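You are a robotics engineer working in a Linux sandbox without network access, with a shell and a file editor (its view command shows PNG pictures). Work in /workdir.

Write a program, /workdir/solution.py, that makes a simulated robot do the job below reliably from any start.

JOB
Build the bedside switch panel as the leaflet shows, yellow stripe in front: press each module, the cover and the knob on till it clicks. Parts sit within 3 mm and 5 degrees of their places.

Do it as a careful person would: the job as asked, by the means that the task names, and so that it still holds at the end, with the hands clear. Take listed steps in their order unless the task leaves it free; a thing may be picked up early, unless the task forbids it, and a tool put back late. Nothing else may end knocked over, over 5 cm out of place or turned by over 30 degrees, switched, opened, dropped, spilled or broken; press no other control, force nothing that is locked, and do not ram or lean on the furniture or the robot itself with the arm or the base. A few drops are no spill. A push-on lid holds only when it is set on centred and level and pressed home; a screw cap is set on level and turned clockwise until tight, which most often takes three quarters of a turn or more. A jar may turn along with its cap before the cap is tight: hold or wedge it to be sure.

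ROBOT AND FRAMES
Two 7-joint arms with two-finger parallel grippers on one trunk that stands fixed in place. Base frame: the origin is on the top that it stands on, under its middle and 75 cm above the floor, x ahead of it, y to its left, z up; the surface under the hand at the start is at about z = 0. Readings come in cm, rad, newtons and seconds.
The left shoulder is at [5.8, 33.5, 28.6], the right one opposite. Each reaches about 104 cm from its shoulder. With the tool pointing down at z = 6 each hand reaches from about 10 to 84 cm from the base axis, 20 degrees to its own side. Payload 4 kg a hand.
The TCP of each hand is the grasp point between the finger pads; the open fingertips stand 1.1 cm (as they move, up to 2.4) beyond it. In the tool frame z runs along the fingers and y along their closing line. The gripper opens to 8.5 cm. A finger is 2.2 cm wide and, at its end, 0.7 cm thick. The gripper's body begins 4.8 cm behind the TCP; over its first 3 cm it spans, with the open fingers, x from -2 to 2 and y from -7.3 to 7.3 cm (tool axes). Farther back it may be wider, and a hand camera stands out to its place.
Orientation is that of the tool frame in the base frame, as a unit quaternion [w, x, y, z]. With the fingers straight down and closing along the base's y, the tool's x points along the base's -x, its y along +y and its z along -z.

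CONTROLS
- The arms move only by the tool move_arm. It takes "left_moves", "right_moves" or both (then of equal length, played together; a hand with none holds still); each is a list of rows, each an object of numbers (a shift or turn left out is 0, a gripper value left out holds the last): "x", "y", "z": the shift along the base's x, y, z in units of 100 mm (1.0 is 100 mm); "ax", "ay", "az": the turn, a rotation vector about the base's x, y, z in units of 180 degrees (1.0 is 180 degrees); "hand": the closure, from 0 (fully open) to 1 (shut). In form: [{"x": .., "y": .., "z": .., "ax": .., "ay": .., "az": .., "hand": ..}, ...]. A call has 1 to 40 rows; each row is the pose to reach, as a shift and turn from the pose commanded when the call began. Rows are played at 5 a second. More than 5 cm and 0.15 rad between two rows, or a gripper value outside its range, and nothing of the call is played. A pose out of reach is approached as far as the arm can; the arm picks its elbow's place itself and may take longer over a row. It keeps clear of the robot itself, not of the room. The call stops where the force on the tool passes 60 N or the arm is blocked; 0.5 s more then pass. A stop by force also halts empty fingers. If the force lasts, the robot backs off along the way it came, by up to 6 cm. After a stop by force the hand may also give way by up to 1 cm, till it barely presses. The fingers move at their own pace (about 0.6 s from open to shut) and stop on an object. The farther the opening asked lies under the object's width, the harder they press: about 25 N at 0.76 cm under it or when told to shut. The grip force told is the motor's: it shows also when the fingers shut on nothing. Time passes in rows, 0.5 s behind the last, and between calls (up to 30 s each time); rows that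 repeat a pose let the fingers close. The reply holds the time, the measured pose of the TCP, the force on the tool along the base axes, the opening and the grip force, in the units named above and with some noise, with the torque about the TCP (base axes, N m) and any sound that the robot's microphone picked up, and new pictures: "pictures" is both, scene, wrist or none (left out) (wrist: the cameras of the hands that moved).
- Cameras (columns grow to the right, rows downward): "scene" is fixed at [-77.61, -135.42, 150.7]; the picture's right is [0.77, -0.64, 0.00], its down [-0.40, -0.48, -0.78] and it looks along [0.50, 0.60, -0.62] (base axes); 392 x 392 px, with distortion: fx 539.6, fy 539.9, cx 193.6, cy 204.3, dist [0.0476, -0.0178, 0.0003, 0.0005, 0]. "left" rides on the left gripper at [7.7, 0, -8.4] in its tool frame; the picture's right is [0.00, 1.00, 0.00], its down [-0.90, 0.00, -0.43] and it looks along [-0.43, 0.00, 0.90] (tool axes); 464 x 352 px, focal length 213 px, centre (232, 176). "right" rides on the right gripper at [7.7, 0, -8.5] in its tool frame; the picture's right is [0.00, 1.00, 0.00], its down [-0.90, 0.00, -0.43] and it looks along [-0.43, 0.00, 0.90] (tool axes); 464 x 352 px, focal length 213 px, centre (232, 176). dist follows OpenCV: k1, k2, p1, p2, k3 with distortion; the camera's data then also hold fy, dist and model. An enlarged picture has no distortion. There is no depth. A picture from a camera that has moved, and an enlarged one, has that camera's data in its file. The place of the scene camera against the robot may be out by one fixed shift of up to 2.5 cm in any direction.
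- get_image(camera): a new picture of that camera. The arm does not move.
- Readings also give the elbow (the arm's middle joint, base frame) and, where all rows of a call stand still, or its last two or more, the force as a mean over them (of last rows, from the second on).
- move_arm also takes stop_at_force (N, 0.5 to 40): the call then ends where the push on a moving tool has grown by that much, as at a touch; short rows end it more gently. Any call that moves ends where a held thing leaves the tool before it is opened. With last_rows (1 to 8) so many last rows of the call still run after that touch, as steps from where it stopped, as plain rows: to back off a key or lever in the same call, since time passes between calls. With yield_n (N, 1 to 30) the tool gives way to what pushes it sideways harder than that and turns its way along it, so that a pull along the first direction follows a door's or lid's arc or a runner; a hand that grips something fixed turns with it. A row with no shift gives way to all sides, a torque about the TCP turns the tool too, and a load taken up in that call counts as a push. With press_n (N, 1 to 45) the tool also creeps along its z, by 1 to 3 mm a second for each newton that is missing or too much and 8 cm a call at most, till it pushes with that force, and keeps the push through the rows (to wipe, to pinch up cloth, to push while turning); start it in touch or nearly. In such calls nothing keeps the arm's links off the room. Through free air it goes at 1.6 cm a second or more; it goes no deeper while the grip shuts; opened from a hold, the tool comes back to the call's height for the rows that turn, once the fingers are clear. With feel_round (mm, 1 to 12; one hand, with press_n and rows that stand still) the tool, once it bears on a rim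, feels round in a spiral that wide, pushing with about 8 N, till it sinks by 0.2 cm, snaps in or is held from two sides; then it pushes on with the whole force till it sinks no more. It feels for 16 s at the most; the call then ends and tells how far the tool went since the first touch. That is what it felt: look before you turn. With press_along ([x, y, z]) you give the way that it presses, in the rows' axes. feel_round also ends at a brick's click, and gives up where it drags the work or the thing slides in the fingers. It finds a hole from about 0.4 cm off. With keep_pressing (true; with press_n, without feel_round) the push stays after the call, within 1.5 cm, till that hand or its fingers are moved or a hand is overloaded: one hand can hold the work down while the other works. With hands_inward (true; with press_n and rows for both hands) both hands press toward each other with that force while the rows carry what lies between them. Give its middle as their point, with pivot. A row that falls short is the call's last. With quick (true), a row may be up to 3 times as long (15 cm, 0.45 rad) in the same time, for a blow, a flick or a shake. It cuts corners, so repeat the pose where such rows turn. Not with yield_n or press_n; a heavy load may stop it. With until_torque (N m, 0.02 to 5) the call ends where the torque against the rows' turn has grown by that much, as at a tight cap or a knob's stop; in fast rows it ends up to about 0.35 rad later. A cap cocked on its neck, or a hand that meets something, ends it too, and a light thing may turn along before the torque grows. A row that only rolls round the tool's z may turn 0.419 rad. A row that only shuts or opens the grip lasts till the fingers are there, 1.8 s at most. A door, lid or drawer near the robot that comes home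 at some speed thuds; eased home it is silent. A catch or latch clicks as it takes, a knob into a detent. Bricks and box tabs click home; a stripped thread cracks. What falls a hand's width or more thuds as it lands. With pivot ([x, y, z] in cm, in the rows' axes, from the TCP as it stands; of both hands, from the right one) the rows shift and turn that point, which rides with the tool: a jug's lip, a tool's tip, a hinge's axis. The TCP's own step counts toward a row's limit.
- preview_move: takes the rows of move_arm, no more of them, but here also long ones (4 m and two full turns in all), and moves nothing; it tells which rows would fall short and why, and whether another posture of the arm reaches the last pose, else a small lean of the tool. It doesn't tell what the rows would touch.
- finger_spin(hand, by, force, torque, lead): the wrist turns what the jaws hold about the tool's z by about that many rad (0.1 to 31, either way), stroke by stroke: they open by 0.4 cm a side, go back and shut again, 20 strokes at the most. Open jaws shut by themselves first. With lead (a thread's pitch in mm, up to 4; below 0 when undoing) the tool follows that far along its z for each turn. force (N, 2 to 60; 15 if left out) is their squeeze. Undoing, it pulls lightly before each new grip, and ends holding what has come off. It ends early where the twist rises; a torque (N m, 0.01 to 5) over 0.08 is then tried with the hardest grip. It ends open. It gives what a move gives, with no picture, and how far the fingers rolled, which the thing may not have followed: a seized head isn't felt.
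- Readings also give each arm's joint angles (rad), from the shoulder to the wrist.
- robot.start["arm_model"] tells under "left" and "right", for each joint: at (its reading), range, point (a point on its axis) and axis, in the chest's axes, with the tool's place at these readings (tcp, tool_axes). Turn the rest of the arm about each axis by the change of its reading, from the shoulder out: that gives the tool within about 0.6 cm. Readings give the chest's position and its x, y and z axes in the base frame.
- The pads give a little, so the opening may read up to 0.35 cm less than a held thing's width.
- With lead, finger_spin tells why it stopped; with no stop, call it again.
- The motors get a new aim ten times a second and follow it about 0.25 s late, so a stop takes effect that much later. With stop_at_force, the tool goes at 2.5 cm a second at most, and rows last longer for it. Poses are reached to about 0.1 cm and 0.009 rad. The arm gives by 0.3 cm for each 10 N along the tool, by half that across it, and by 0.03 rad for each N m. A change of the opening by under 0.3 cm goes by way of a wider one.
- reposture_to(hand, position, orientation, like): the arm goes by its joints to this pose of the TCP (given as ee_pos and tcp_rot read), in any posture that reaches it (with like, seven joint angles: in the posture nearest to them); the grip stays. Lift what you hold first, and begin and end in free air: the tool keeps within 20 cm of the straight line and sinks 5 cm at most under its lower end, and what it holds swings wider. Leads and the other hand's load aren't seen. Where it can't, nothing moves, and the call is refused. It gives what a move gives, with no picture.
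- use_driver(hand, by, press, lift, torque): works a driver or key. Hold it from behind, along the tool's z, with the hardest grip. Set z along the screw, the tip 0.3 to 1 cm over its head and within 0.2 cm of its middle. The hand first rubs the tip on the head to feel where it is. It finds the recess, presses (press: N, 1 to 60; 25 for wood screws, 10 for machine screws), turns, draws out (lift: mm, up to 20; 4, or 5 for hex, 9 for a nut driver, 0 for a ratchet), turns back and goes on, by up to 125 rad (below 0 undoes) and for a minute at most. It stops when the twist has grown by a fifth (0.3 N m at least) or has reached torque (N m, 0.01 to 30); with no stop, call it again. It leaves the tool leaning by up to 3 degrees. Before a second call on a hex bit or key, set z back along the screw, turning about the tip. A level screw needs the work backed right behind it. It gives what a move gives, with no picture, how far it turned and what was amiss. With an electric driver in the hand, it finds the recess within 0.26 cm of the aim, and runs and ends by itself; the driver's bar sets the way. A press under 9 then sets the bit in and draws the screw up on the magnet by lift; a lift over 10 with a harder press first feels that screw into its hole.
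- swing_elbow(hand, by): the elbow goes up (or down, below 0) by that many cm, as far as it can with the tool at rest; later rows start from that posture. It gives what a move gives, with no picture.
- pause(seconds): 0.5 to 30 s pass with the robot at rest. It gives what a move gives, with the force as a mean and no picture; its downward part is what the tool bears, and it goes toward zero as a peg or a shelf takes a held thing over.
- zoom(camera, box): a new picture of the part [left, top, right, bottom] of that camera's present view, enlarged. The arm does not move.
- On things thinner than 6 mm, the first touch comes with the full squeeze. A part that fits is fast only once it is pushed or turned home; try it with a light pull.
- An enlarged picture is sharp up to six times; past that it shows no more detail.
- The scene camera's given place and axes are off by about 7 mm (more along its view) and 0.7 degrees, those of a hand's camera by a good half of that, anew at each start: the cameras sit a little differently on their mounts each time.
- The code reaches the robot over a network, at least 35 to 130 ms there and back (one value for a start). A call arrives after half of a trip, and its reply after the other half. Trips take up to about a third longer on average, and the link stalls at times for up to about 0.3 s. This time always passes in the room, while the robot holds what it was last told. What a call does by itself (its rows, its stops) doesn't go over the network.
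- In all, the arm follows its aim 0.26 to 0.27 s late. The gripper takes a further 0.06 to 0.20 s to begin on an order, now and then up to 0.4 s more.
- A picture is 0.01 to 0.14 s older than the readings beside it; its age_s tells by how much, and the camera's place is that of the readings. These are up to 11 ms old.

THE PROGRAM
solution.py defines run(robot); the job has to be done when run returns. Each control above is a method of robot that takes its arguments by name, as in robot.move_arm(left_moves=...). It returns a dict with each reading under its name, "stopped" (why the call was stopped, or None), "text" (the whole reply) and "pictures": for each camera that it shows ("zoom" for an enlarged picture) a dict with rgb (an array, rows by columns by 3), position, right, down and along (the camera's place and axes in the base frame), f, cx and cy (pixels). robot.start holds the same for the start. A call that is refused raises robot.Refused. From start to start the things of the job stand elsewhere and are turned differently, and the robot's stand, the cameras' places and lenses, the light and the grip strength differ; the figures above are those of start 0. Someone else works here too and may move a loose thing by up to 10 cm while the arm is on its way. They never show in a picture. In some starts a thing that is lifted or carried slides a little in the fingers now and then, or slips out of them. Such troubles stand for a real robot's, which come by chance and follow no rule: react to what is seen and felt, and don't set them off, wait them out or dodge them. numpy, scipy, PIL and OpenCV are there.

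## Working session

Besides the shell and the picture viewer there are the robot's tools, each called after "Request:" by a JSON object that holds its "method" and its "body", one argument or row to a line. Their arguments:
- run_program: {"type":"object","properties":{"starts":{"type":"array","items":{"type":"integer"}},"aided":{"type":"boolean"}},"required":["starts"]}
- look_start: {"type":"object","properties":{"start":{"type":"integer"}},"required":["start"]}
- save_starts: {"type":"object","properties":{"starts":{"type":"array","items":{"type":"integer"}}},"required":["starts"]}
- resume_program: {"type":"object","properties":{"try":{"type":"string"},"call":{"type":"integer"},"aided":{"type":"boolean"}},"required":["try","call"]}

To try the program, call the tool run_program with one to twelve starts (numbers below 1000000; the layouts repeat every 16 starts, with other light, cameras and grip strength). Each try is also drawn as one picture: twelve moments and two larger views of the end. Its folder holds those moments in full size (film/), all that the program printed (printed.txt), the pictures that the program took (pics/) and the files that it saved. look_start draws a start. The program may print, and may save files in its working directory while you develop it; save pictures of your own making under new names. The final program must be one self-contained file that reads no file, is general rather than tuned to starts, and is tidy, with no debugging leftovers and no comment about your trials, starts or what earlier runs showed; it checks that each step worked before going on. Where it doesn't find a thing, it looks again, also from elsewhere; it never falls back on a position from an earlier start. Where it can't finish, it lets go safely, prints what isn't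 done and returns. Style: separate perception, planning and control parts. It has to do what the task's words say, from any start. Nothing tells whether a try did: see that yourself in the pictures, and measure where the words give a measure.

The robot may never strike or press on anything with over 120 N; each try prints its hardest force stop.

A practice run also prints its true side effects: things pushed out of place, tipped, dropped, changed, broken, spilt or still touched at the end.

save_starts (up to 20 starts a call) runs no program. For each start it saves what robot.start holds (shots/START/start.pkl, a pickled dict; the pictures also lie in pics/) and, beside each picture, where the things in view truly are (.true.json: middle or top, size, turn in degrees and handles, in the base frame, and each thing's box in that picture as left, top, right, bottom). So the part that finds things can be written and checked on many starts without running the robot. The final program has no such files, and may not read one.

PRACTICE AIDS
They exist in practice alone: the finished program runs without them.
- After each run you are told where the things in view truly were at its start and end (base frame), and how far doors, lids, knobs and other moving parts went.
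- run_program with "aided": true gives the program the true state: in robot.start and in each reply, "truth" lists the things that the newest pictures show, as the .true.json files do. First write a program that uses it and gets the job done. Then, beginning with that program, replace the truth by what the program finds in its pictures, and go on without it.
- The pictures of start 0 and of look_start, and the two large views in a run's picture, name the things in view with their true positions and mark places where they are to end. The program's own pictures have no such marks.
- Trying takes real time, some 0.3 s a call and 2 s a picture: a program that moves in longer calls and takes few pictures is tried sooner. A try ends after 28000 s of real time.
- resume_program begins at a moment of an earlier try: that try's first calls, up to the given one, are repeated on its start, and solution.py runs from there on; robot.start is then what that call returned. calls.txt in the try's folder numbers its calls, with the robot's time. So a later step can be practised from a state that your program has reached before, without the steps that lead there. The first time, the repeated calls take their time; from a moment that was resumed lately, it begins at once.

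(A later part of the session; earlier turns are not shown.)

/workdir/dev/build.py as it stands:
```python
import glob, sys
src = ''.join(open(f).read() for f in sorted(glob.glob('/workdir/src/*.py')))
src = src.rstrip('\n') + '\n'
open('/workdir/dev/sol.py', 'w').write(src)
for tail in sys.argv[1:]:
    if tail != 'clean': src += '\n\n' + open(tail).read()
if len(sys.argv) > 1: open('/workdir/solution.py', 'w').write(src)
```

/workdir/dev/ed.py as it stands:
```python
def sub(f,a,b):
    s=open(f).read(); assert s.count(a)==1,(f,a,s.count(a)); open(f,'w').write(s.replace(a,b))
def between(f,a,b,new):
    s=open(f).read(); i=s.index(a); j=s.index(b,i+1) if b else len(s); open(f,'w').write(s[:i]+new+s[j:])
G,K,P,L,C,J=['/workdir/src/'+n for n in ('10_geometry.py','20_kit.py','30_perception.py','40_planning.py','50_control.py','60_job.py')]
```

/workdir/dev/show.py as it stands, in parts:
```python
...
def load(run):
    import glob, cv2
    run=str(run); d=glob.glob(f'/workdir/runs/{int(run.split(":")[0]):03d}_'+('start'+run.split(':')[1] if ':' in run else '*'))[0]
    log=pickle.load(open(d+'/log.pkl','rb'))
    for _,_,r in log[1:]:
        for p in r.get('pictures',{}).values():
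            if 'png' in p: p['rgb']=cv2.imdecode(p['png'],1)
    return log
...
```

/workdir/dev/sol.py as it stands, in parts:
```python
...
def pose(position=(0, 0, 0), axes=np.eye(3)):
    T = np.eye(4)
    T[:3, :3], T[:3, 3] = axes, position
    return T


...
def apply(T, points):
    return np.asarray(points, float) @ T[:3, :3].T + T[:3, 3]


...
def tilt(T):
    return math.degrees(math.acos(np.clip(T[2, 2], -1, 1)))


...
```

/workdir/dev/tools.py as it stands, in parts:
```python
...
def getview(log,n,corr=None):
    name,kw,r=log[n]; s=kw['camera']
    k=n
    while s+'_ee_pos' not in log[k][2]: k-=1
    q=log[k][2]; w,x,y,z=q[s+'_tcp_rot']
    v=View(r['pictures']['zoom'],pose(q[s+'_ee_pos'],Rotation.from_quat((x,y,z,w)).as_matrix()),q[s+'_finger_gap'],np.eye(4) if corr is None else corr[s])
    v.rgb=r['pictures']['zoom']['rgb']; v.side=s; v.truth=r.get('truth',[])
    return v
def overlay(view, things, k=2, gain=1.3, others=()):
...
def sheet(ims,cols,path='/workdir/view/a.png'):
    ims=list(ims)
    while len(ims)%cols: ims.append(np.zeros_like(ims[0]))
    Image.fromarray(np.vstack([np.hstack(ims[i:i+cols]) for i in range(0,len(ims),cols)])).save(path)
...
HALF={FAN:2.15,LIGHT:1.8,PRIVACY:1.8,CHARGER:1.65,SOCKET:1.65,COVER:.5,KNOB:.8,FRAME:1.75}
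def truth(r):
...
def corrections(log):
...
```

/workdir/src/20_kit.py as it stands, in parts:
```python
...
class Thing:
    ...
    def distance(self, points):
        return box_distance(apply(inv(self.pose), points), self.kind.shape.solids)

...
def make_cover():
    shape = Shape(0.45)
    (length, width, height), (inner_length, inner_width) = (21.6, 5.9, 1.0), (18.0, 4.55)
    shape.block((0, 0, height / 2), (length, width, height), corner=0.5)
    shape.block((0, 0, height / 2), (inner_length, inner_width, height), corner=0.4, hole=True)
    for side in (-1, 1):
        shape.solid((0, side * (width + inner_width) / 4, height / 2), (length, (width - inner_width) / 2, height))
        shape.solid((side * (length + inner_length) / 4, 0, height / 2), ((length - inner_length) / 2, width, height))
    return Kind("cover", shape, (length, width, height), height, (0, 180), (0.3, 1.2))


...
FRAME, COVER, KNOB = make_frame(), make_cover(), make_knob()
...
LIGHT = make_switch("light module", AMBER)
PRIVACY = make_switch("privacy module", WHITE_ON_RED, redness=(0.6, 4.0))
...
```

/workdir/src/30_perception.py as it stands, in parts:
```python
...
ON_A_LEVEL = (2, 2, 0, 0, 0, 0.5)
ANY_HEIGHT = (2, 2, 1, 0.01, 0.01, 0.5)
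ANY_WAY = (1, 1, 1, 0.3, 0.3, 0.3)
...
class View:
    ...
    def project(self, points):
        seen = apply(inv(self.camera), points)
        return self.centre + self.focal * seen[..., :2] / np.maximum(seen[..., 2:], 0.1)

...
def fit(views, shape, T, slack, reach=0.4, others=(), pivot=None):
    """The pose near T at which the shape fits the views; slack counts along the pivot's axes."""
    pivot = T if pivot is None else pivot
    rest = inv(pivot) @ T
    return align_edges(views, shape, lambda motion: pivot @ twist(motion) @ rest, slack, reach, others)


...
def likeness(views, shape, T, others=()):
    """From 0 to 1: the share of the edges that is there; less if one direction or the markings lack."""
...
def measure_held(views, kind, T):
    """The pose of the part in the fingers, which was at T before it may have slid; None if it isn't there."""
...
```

View /workdir/view/a.png

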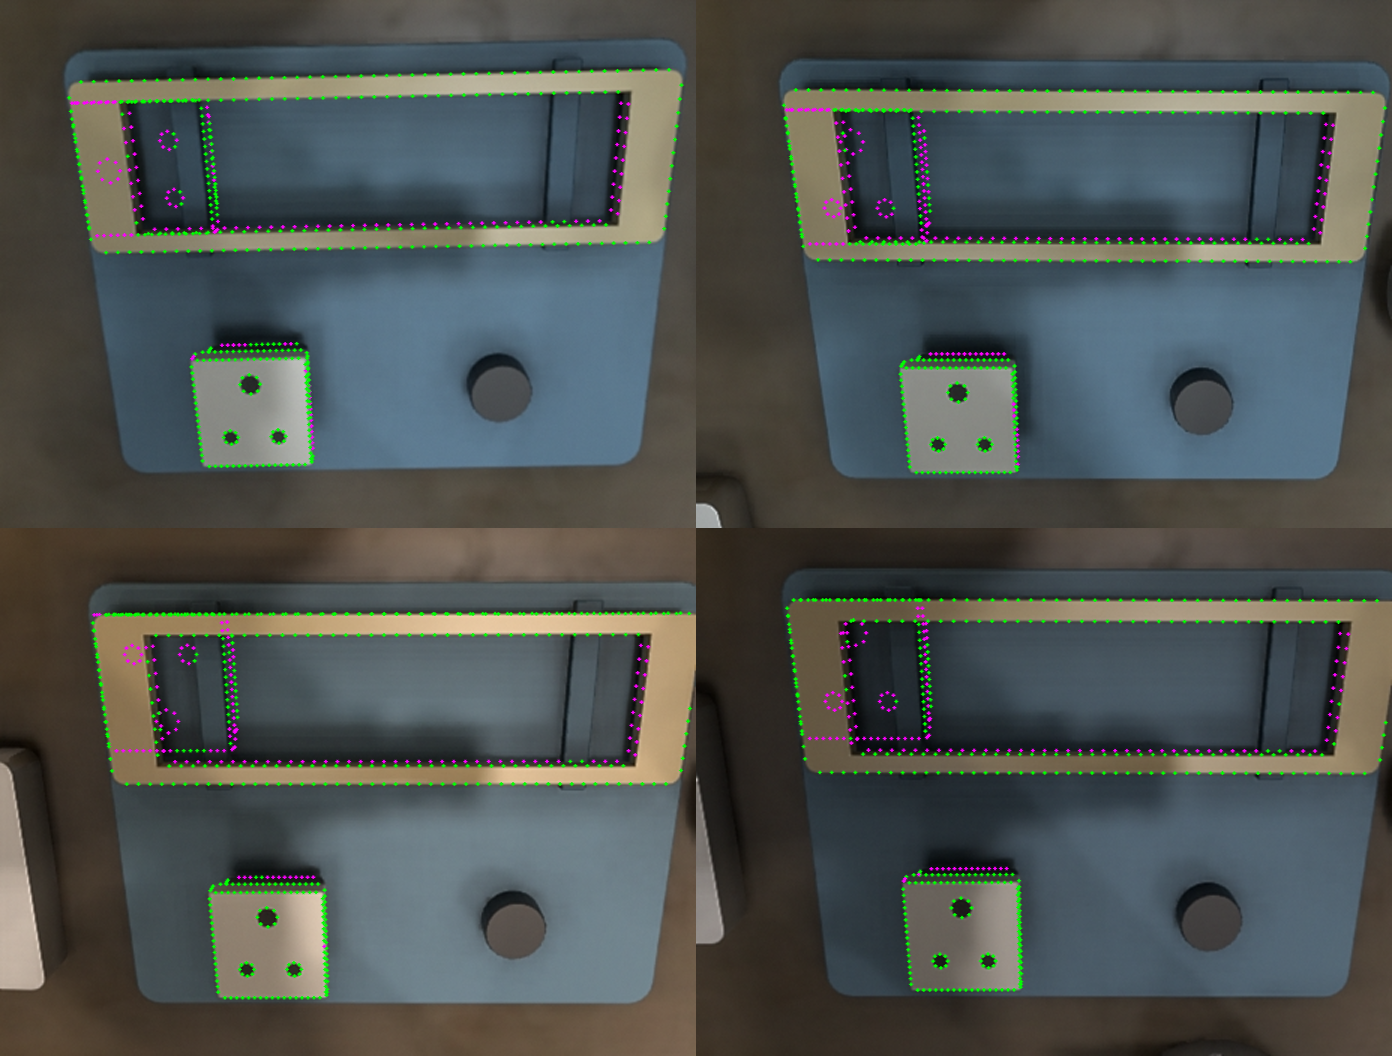

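```bash
cd /workdir/dev; export OMP_NUM_THREADS=1; python3 - <<'E'
from ed import *
sub(K,"(18.0, 4.55)","(18.2, 4.55)"); sub(K,"(0, 180), (0.3, 1.2))","(0, 180), (0.05, 1.2))")
E
python3 build.py; cat > t_close.py <<'E'
from tools import *
import sys
for run in sys.argv[1:]:
    log=show.load(run); corr,F=corrections(log)
    zs=[k for k,(name,kw,r) in enumerate(log) if name=='zoom']
    out=[]
    for n in zs[2:8]+zs[10:]:
        v=getview(log,n,corr)
        if v.tool[2,3]>20: continue
        T=[t for t in truth(v.truth) if t.tilt<3]
        if not T: continue
        tip=apply(v.tool,[0,0,2]); near=min(T,key=lambda t:norm((t.centre-tip)[:2])+(3 if t.kind is FRAME and n>zs[8] else 0))
        if n<zs[8]: near=[t for t in T if t.kind is FRAME][0]
        o=[t for t in T if t is not near and t.kind is not FRAME]
        P=fit([v],near.kind.shape,near.pose,ANY_HEIGHT,0.4,o)
        out.append(f'{n}{near.kind.name[:3]}z{near.pose[2,3]:.0f}:{likeness([v],near.kind.shape,P,o):.2f}({distance(P,near.pose):.1f})')
    print(run,*out)
E
python3 t_close.py 10:0 10:6 10:12 10:10
```

```text
10:0 13fraz0:0.97(0.0) 15fraz0:0.98(0.0) 17fraz0:0.90(0.0) 20fraz0:0.91(0.0) 22fraz0:0.98(0.0) 25fraz0:0.93(0.0) 34fanz1:0.98(0.1) 37fanz1:0.93(0.1) 40fanz6:0.85(0.0) 41fanz6:0.90(0.0) 52ligz1:1.00(0.2) 55ligz1:0.85(0.2) 58ligz6:0.94(0.5) 59ligz6:0.81(0.2) 61fanz1:0.28(0.2) 62fanz1:0.23(0.2) 64ligz6:0.89(0.2) 65ligz6:0.86(0.1) 77ligz1:0.95(0.1) 80ligz1:0.90(0.1) 83ligz6:0.82(0.2) 84ligz6:0.96(0.1) 94priz1:0.94(0.1) 97priz1:0.98(0.1) 100priz6:0.93(0.1) 101priz6:0.89(0.0) 103priz7:0.65(0.1) 104priz7:0.79(0.3) 118chaz1:0.93(0.1) 121chaz1:0.90(0.1) 124chaz6:0.94(0.0) 125chaz6:0.99(0.1) 135thrz1:0.93(0.2) 138thrz1:0.98(0.2) 144thrz1:1.00(0.2) 147thrz1:0.98(0.2) 150thrz6:0.70(0.2) 151thrz6:0.79(0.2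) 161covz2:0.86(0.1) 164covz2:0.90(0.1) 171covz2:0.86(0.1) 174covz2:0.82(0.1) 177priz1:0.80(0.4) 178priz1:0.83(0.4)
10:6 13fraz0:0.98(0.2) 15fraz0:0.97(0.2) 17fraz0:0.89(0.2) 20fraz0:0.92(0.1) 22fraz0:0.96(0.1) 25fraz0:0.94(0.1) 34fanz1:0.99(0.1) 37fanz1:0.90(0.1) 40fanz6:0.97(0.1) 41fanz6:0.86(0.1) 52ligz1:0.96(0.2) 55ligz1:0.80(0.2) 58ligz6:0.90(0.3) 59ligz6:0.83(0.3)
10:12 13fraz0:0.94(0.1) 15fraz0:0.97(0.1) 17fraz0:0.96(0.1) 20fraz0:0.93(0.1) 22fraz0:0.98(0.0) 25fraz0:0.96(0.1) 33fraz0:0.97(0.0) 42fraz0:0.94(0.1) 44fanz1:0.90(0.2) 47fanz1:0.90(0.1) 51fanz6:0.96(0.1) 52fanz6:0.91(0.1)
10:10 14fraz0:0.95(0.1) 16fraz0:0.96(0.1) 18fraz0:0.93(0.1) 22fraz0:0.92(0.1) 24fraz0:0.95(0.0) 26fraz0:0.97(0.1) 34fraz0:0.95(0.0) 44fraz0:0.94(0.1) 46fanz1:1.00(0.1) 49fanz1:0.89(0.1) 52fanz6:0.95(0.1) 53fanz6:0.95(0.1)
```

```bash
cd /workdir/dev; export OMP_NUM_THREADS=1; cat > t3.py <<'E'
from tools import *
log=show.load('10:0'); corr,F=corrections(log)
ims=[]
for n in (171,174,177,150):
    v=getview(log,n,corr); T=[t for t in truth(v.truth) if t.kind is COVER and n!=150]
    for t in T: t.pose=fit([v],t.kind.shape,t.pose,ANY_WAY); print(t.pose[:3,3],t.tilt,v.tool[:3,3],likeness([v],COVER.shape,t.pose))
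    ims.append(overlay(v,T,1.5,1.2))
sheet(ims,2)
E
python3 t3.py; python3 show.py 10:0 168 190
```

```text
[ 31.11 -26.99   1.78] 0 [ 31.16 -23.21  10.74] 0.926453819840365
[ 31.09 -27.03   1.63] 0 [ 31.03 -23.34   3.75] 0.8054779206260482
[24.67 -4.    6.2 ] 0 [24.73 -0.32  8.3 ] 0.7163493105712408
168 move_ l 24  353.9 [40.81, 40.12, 43.98] F [0.7, 0.1, -0.5] gap 8.5 0.0  
169 move_ l 1  354.6 [40.81, 40.11, 43.98] F [-0.2, 0.6, -0.4] gap 8.5 0.1  
170 move_ r 19  359.2 [31.16, -23.21, 10.74] F [0.0, 0.3, -0.3] gap 6.92 0.0  
171 zoom right f 285.4 
172 move_ r 4  360.7 [30.98, -23.22, 6.23] F [0.1, 0.3, 0.1] gap 6.92 0.2  
173 move_ r 11 {'stop_at_force': 5} 363.4 [31.03, -23.34, 3.75] F [1.1, 0.1, 0.2] gap 6.92 0.1  
174 zoom right f 213.0 
175 move_ r 1  365.2 [31.06, -23.33, 3.76] F [2.0, 0.4, 1.6] gap 5.93 24.7  
176 move_ r 16  369.0 [24.73, -0.32, 8.3] F [0.1, 0.6, -0.7] gap 5.91 24.9  
177 zoom right f 213.0 
178 zoom right f 213.0 
179 move_ r 3  371.3 [24.66, -0.19, 7.52] F [0.6, -1.6, 2.1] gap 5.93 25.0  
180 move_ r 15 {'stop_at_force': 9} 373.4 [24.65, -0.17, 7.23] F [-0.1, 0.6, -0.2] gap 5.87 25.1  stopped in row 7 (right hand): the force on the tool changed by as muc
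```

View /workdir/view/a.png

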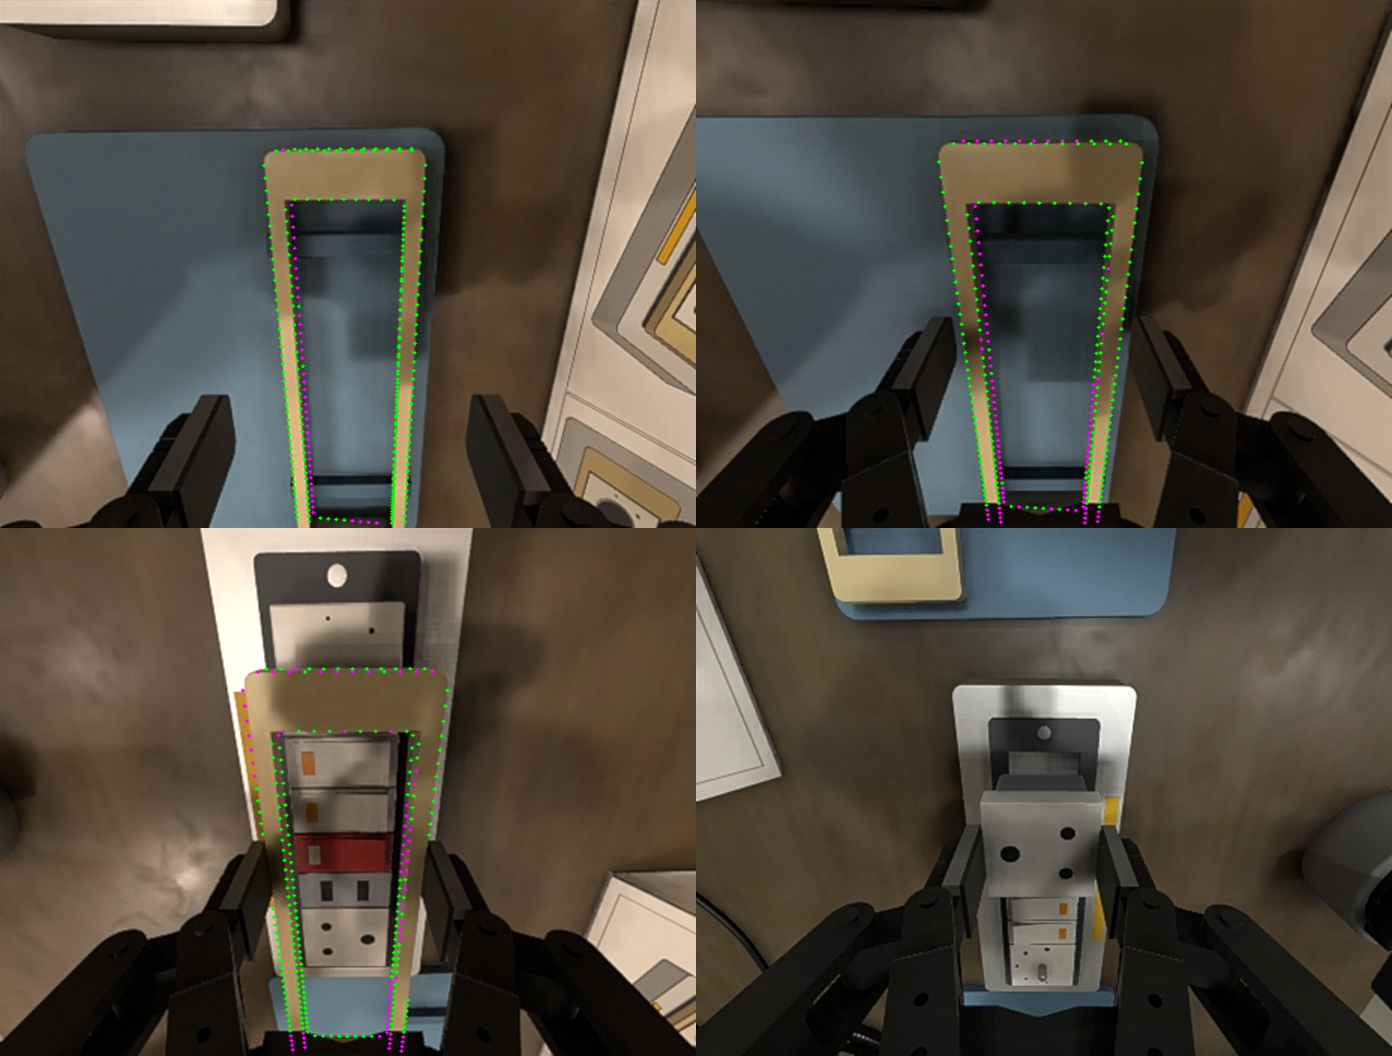

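```bash
cd /workdir/dev; export OMP_NUM_THREADS=1; cat > t_bias.py <<'E'
from tools import *
import sys
for run in sys.argv[1:]:
    log=show.load(run); corr,F=corrections(log)
    zs=[k for k,(name,kw,r) in enumerate(log) if name=='zoom']
    out=[]
    for n in zs[10:]:
        v=getview(log,n,corr)
        if v.tool[2,3]>20: continue
        T=[t for t in truth(v.truth) if t.tilt<3 and t.kind is not FRAME]
        if not T: continue
        tip=apply(v.tool,[0,0,2]); near=min(T,key=lambda t:norm((t.centre-tip)))
        if norm(near.centre-tip)>9: continue
        o=[t for t in T if t is not near]
        P=fit([v],near.kind.shape,near.pose,(2,2,1,.005,.005,.5),0.4,o)
        P=fit([v],near.kind.shape,P,(2,2,1,.005,.005,.5),0.2,o)
        out.append(f'{n}{near.kind.name[:3]}{"H" if near.pose[2,3]>3 else "G" if norm(near.centre-tip)<4 else "P"}:{P[2,3]-near.pose[2,3]:+.2f}')
    print(run,*out)
E
python3 t_bias.py 10:0 10:6 10:12 10:10
```

```text
10:0 34fanP:+0.08 37fanG:+0.03 40fanH:-0.01 41fanH:-0.01 52ligP:+0.09 55ligG:+0.05 58ligH:-0.34 59ligH:-0.13 61fanP:+0.21 62fanP:+0.14 64ligH:+0.07 65ligH:-0.02 77ligP:+0.09 80ligG:+0.07 83ligH:-0.16 84ligH:-0.07 94priP:+0.07 97priG:+0.02 100priH:-0.04 101priH:+0.03 103priH:-0.29 104priH:-0.30 118chaP:+0.07 121chaG:+0.04 124chaH:-0.03 125chaH:+0.05 135thrP:+0.14 138thrG:+0.04 144thrP:+0.18 147thrG:+0.05 150thrH:+0.03 151thrH:+0.04 161covP:+0.02 164covG:+0.03 171covP:+0.03 174covG:+0.02 177priG:+0.24 178priG:+0.23
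10:6 34fanP:+0.07 37fanG:+0.06 40fanH:+0.05 41fanH:+0.05 52ligP:+0.06 55ligG:+0.06 58ligH:+0.15 59ligH:+0.10
10:12 44fanP:+0.11 47fanG:+0.05 51fanH:+0.06 52fanH:+0.07
10:10 46fanP:+0.10 49fanG:+0.07 52fanH:+0.07 53fanH:+0.09
```

```bash
cd /workdir/dev; export OMP_NUM_THREADS=1; cat > t3.py <<'E'
from tools import *
log=show.load('10:0'); corr,F=corrections(log)
ims=[]
for n in (58,64,83,100,103,124):
    V=[getview(log,n+k,corr) for k in (0,1)]; v=V[1]
    tip=apply(v.tool,[0,0,2]); t=min([t for t in truth(v.truth) if t.kind is not FRAME],key=lambda t:norm(t.centre-tip))
    P=measure_held(V,t.kind,t.pose)
    th=Thing(t.kind,P)
    print(n,t.kind.name,t.c,t.tilt,apply(P,[0,0,HALF[t.kind]]),round(tilt(P),1),v.tool[:3,3],round(180-tilt(v.tool),1),likeness(V,t.kind.shape,P))
    im=overlay(v,[th],2,1.1); c=(v.project(th.centre)*2).astype(int)
    im=np.pad(im,((220,220),(220,220),(0,0)))
    ims.append(im[c[1]:c[1]+440,c[0]:c[0]+440])
sheet(ims,3)
E
python3 t3.py
```

```text
58 light module [24.7, 3.0, 8.1] 1 [24.84  4.45  7.93] 34.0 [24.7   2.74 10.97] 0.1 0.7833333333333334
64 light module [24.6, 3.1, 8.2] 2 [24.7   3.46  7.92] 29.4 [24.58  2.76 11.15] 0.4 0.8400900900900903
83 light module [24.9, 1.0, 8.2] 1 [24.88  0.93  8.07] 0.7 [24.82  0.31 11.01] 11.9 0.8894736842105265
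100 privacy module [24.7, -1.4, 7.9] 1 [24.72 -1.43  7.89] 0.4 [24.66 -1.62 10.97] 0.5 0.8545454545454543
103 privacy module [24.5, -1.2, 8.4] 1 [24.57 -1.29  8.23] 1.4 [24.51 -1.32 11.41] 1.8 0.8727272727272726
124 charger module [24.6, -3.5, 7.9] 0 [24.6  -3.49  7.91] 0.3 [24.56 -3.95 10.96] 0.3 0.9398148148148149
```

View /workdir/view/a.png

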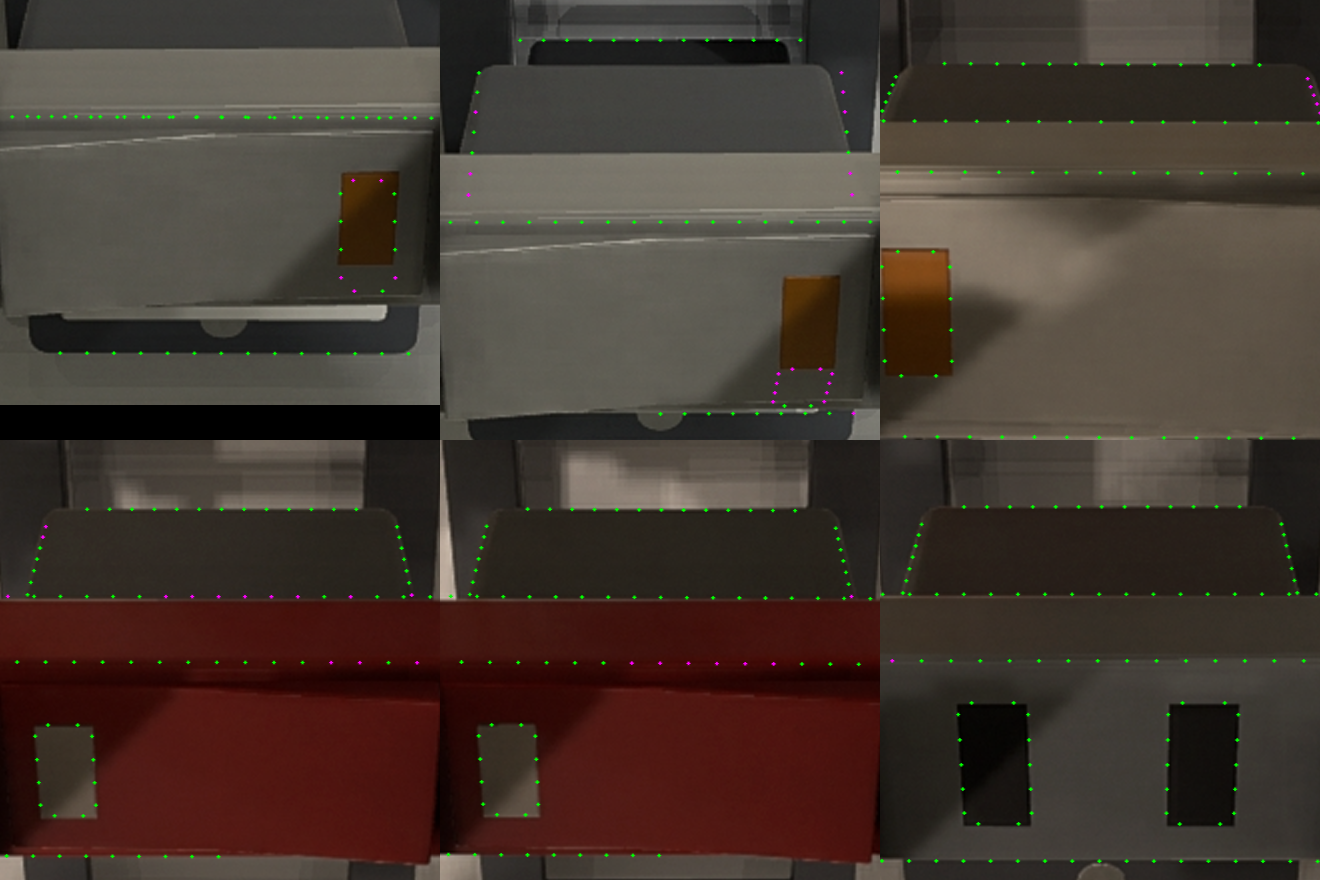

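```bash
cd /workdir/dev; export OMP_NUM_THREADS=1; cat > t3.py <<'E'
from tools import *
ims=[]
for run,n in (('10:0',52),('10:0',55),('10:0',77),('10:0',94),('10:6',52),('10:6',55)):
    log=show.load(run); corr,F=corrections(log)
    v=getview(log,n,corr)
    tip=apply(v.tool,[0,0,2]); t=min([t for t in truth(v.truth) if t.kind in (LIGHT,PRIVACY)],key=lambda t:norm(t.centre-tip))
    t.pose=fit([v],t.kind.shape,t.pose,ON_A_LEVEL)
    im=cv2.resize(np.clip(v.rgb*1.3,0,255).astype(np.uint8),None,fx=1.5,fy=1.5,interpolation=cv2.INTER_CUBIC)
    w,L0,L1,z0,z1=.88,-1.85,1.85,3.33,3.62
    for p in v.project(apply(t.pose,[(-w,L0,z0),(w,L0,z0),(w,L1,z1),(-w,L1,z1),(-1.075,2.225,3.3),(1.075,2.225,3.3),(-1.075,-2.225,3.3),(1.075,-2.225,3.3)])):
        cv2.circle(im,tuple(int((c*1.5-.5)*16) for c in p),32,(0,255,0),-1,cv2.LINE_AA,4)
    ims.append(im[60:470])
sheet(ims,2)
E
python3 t3.py
```

```text
(no output)
```

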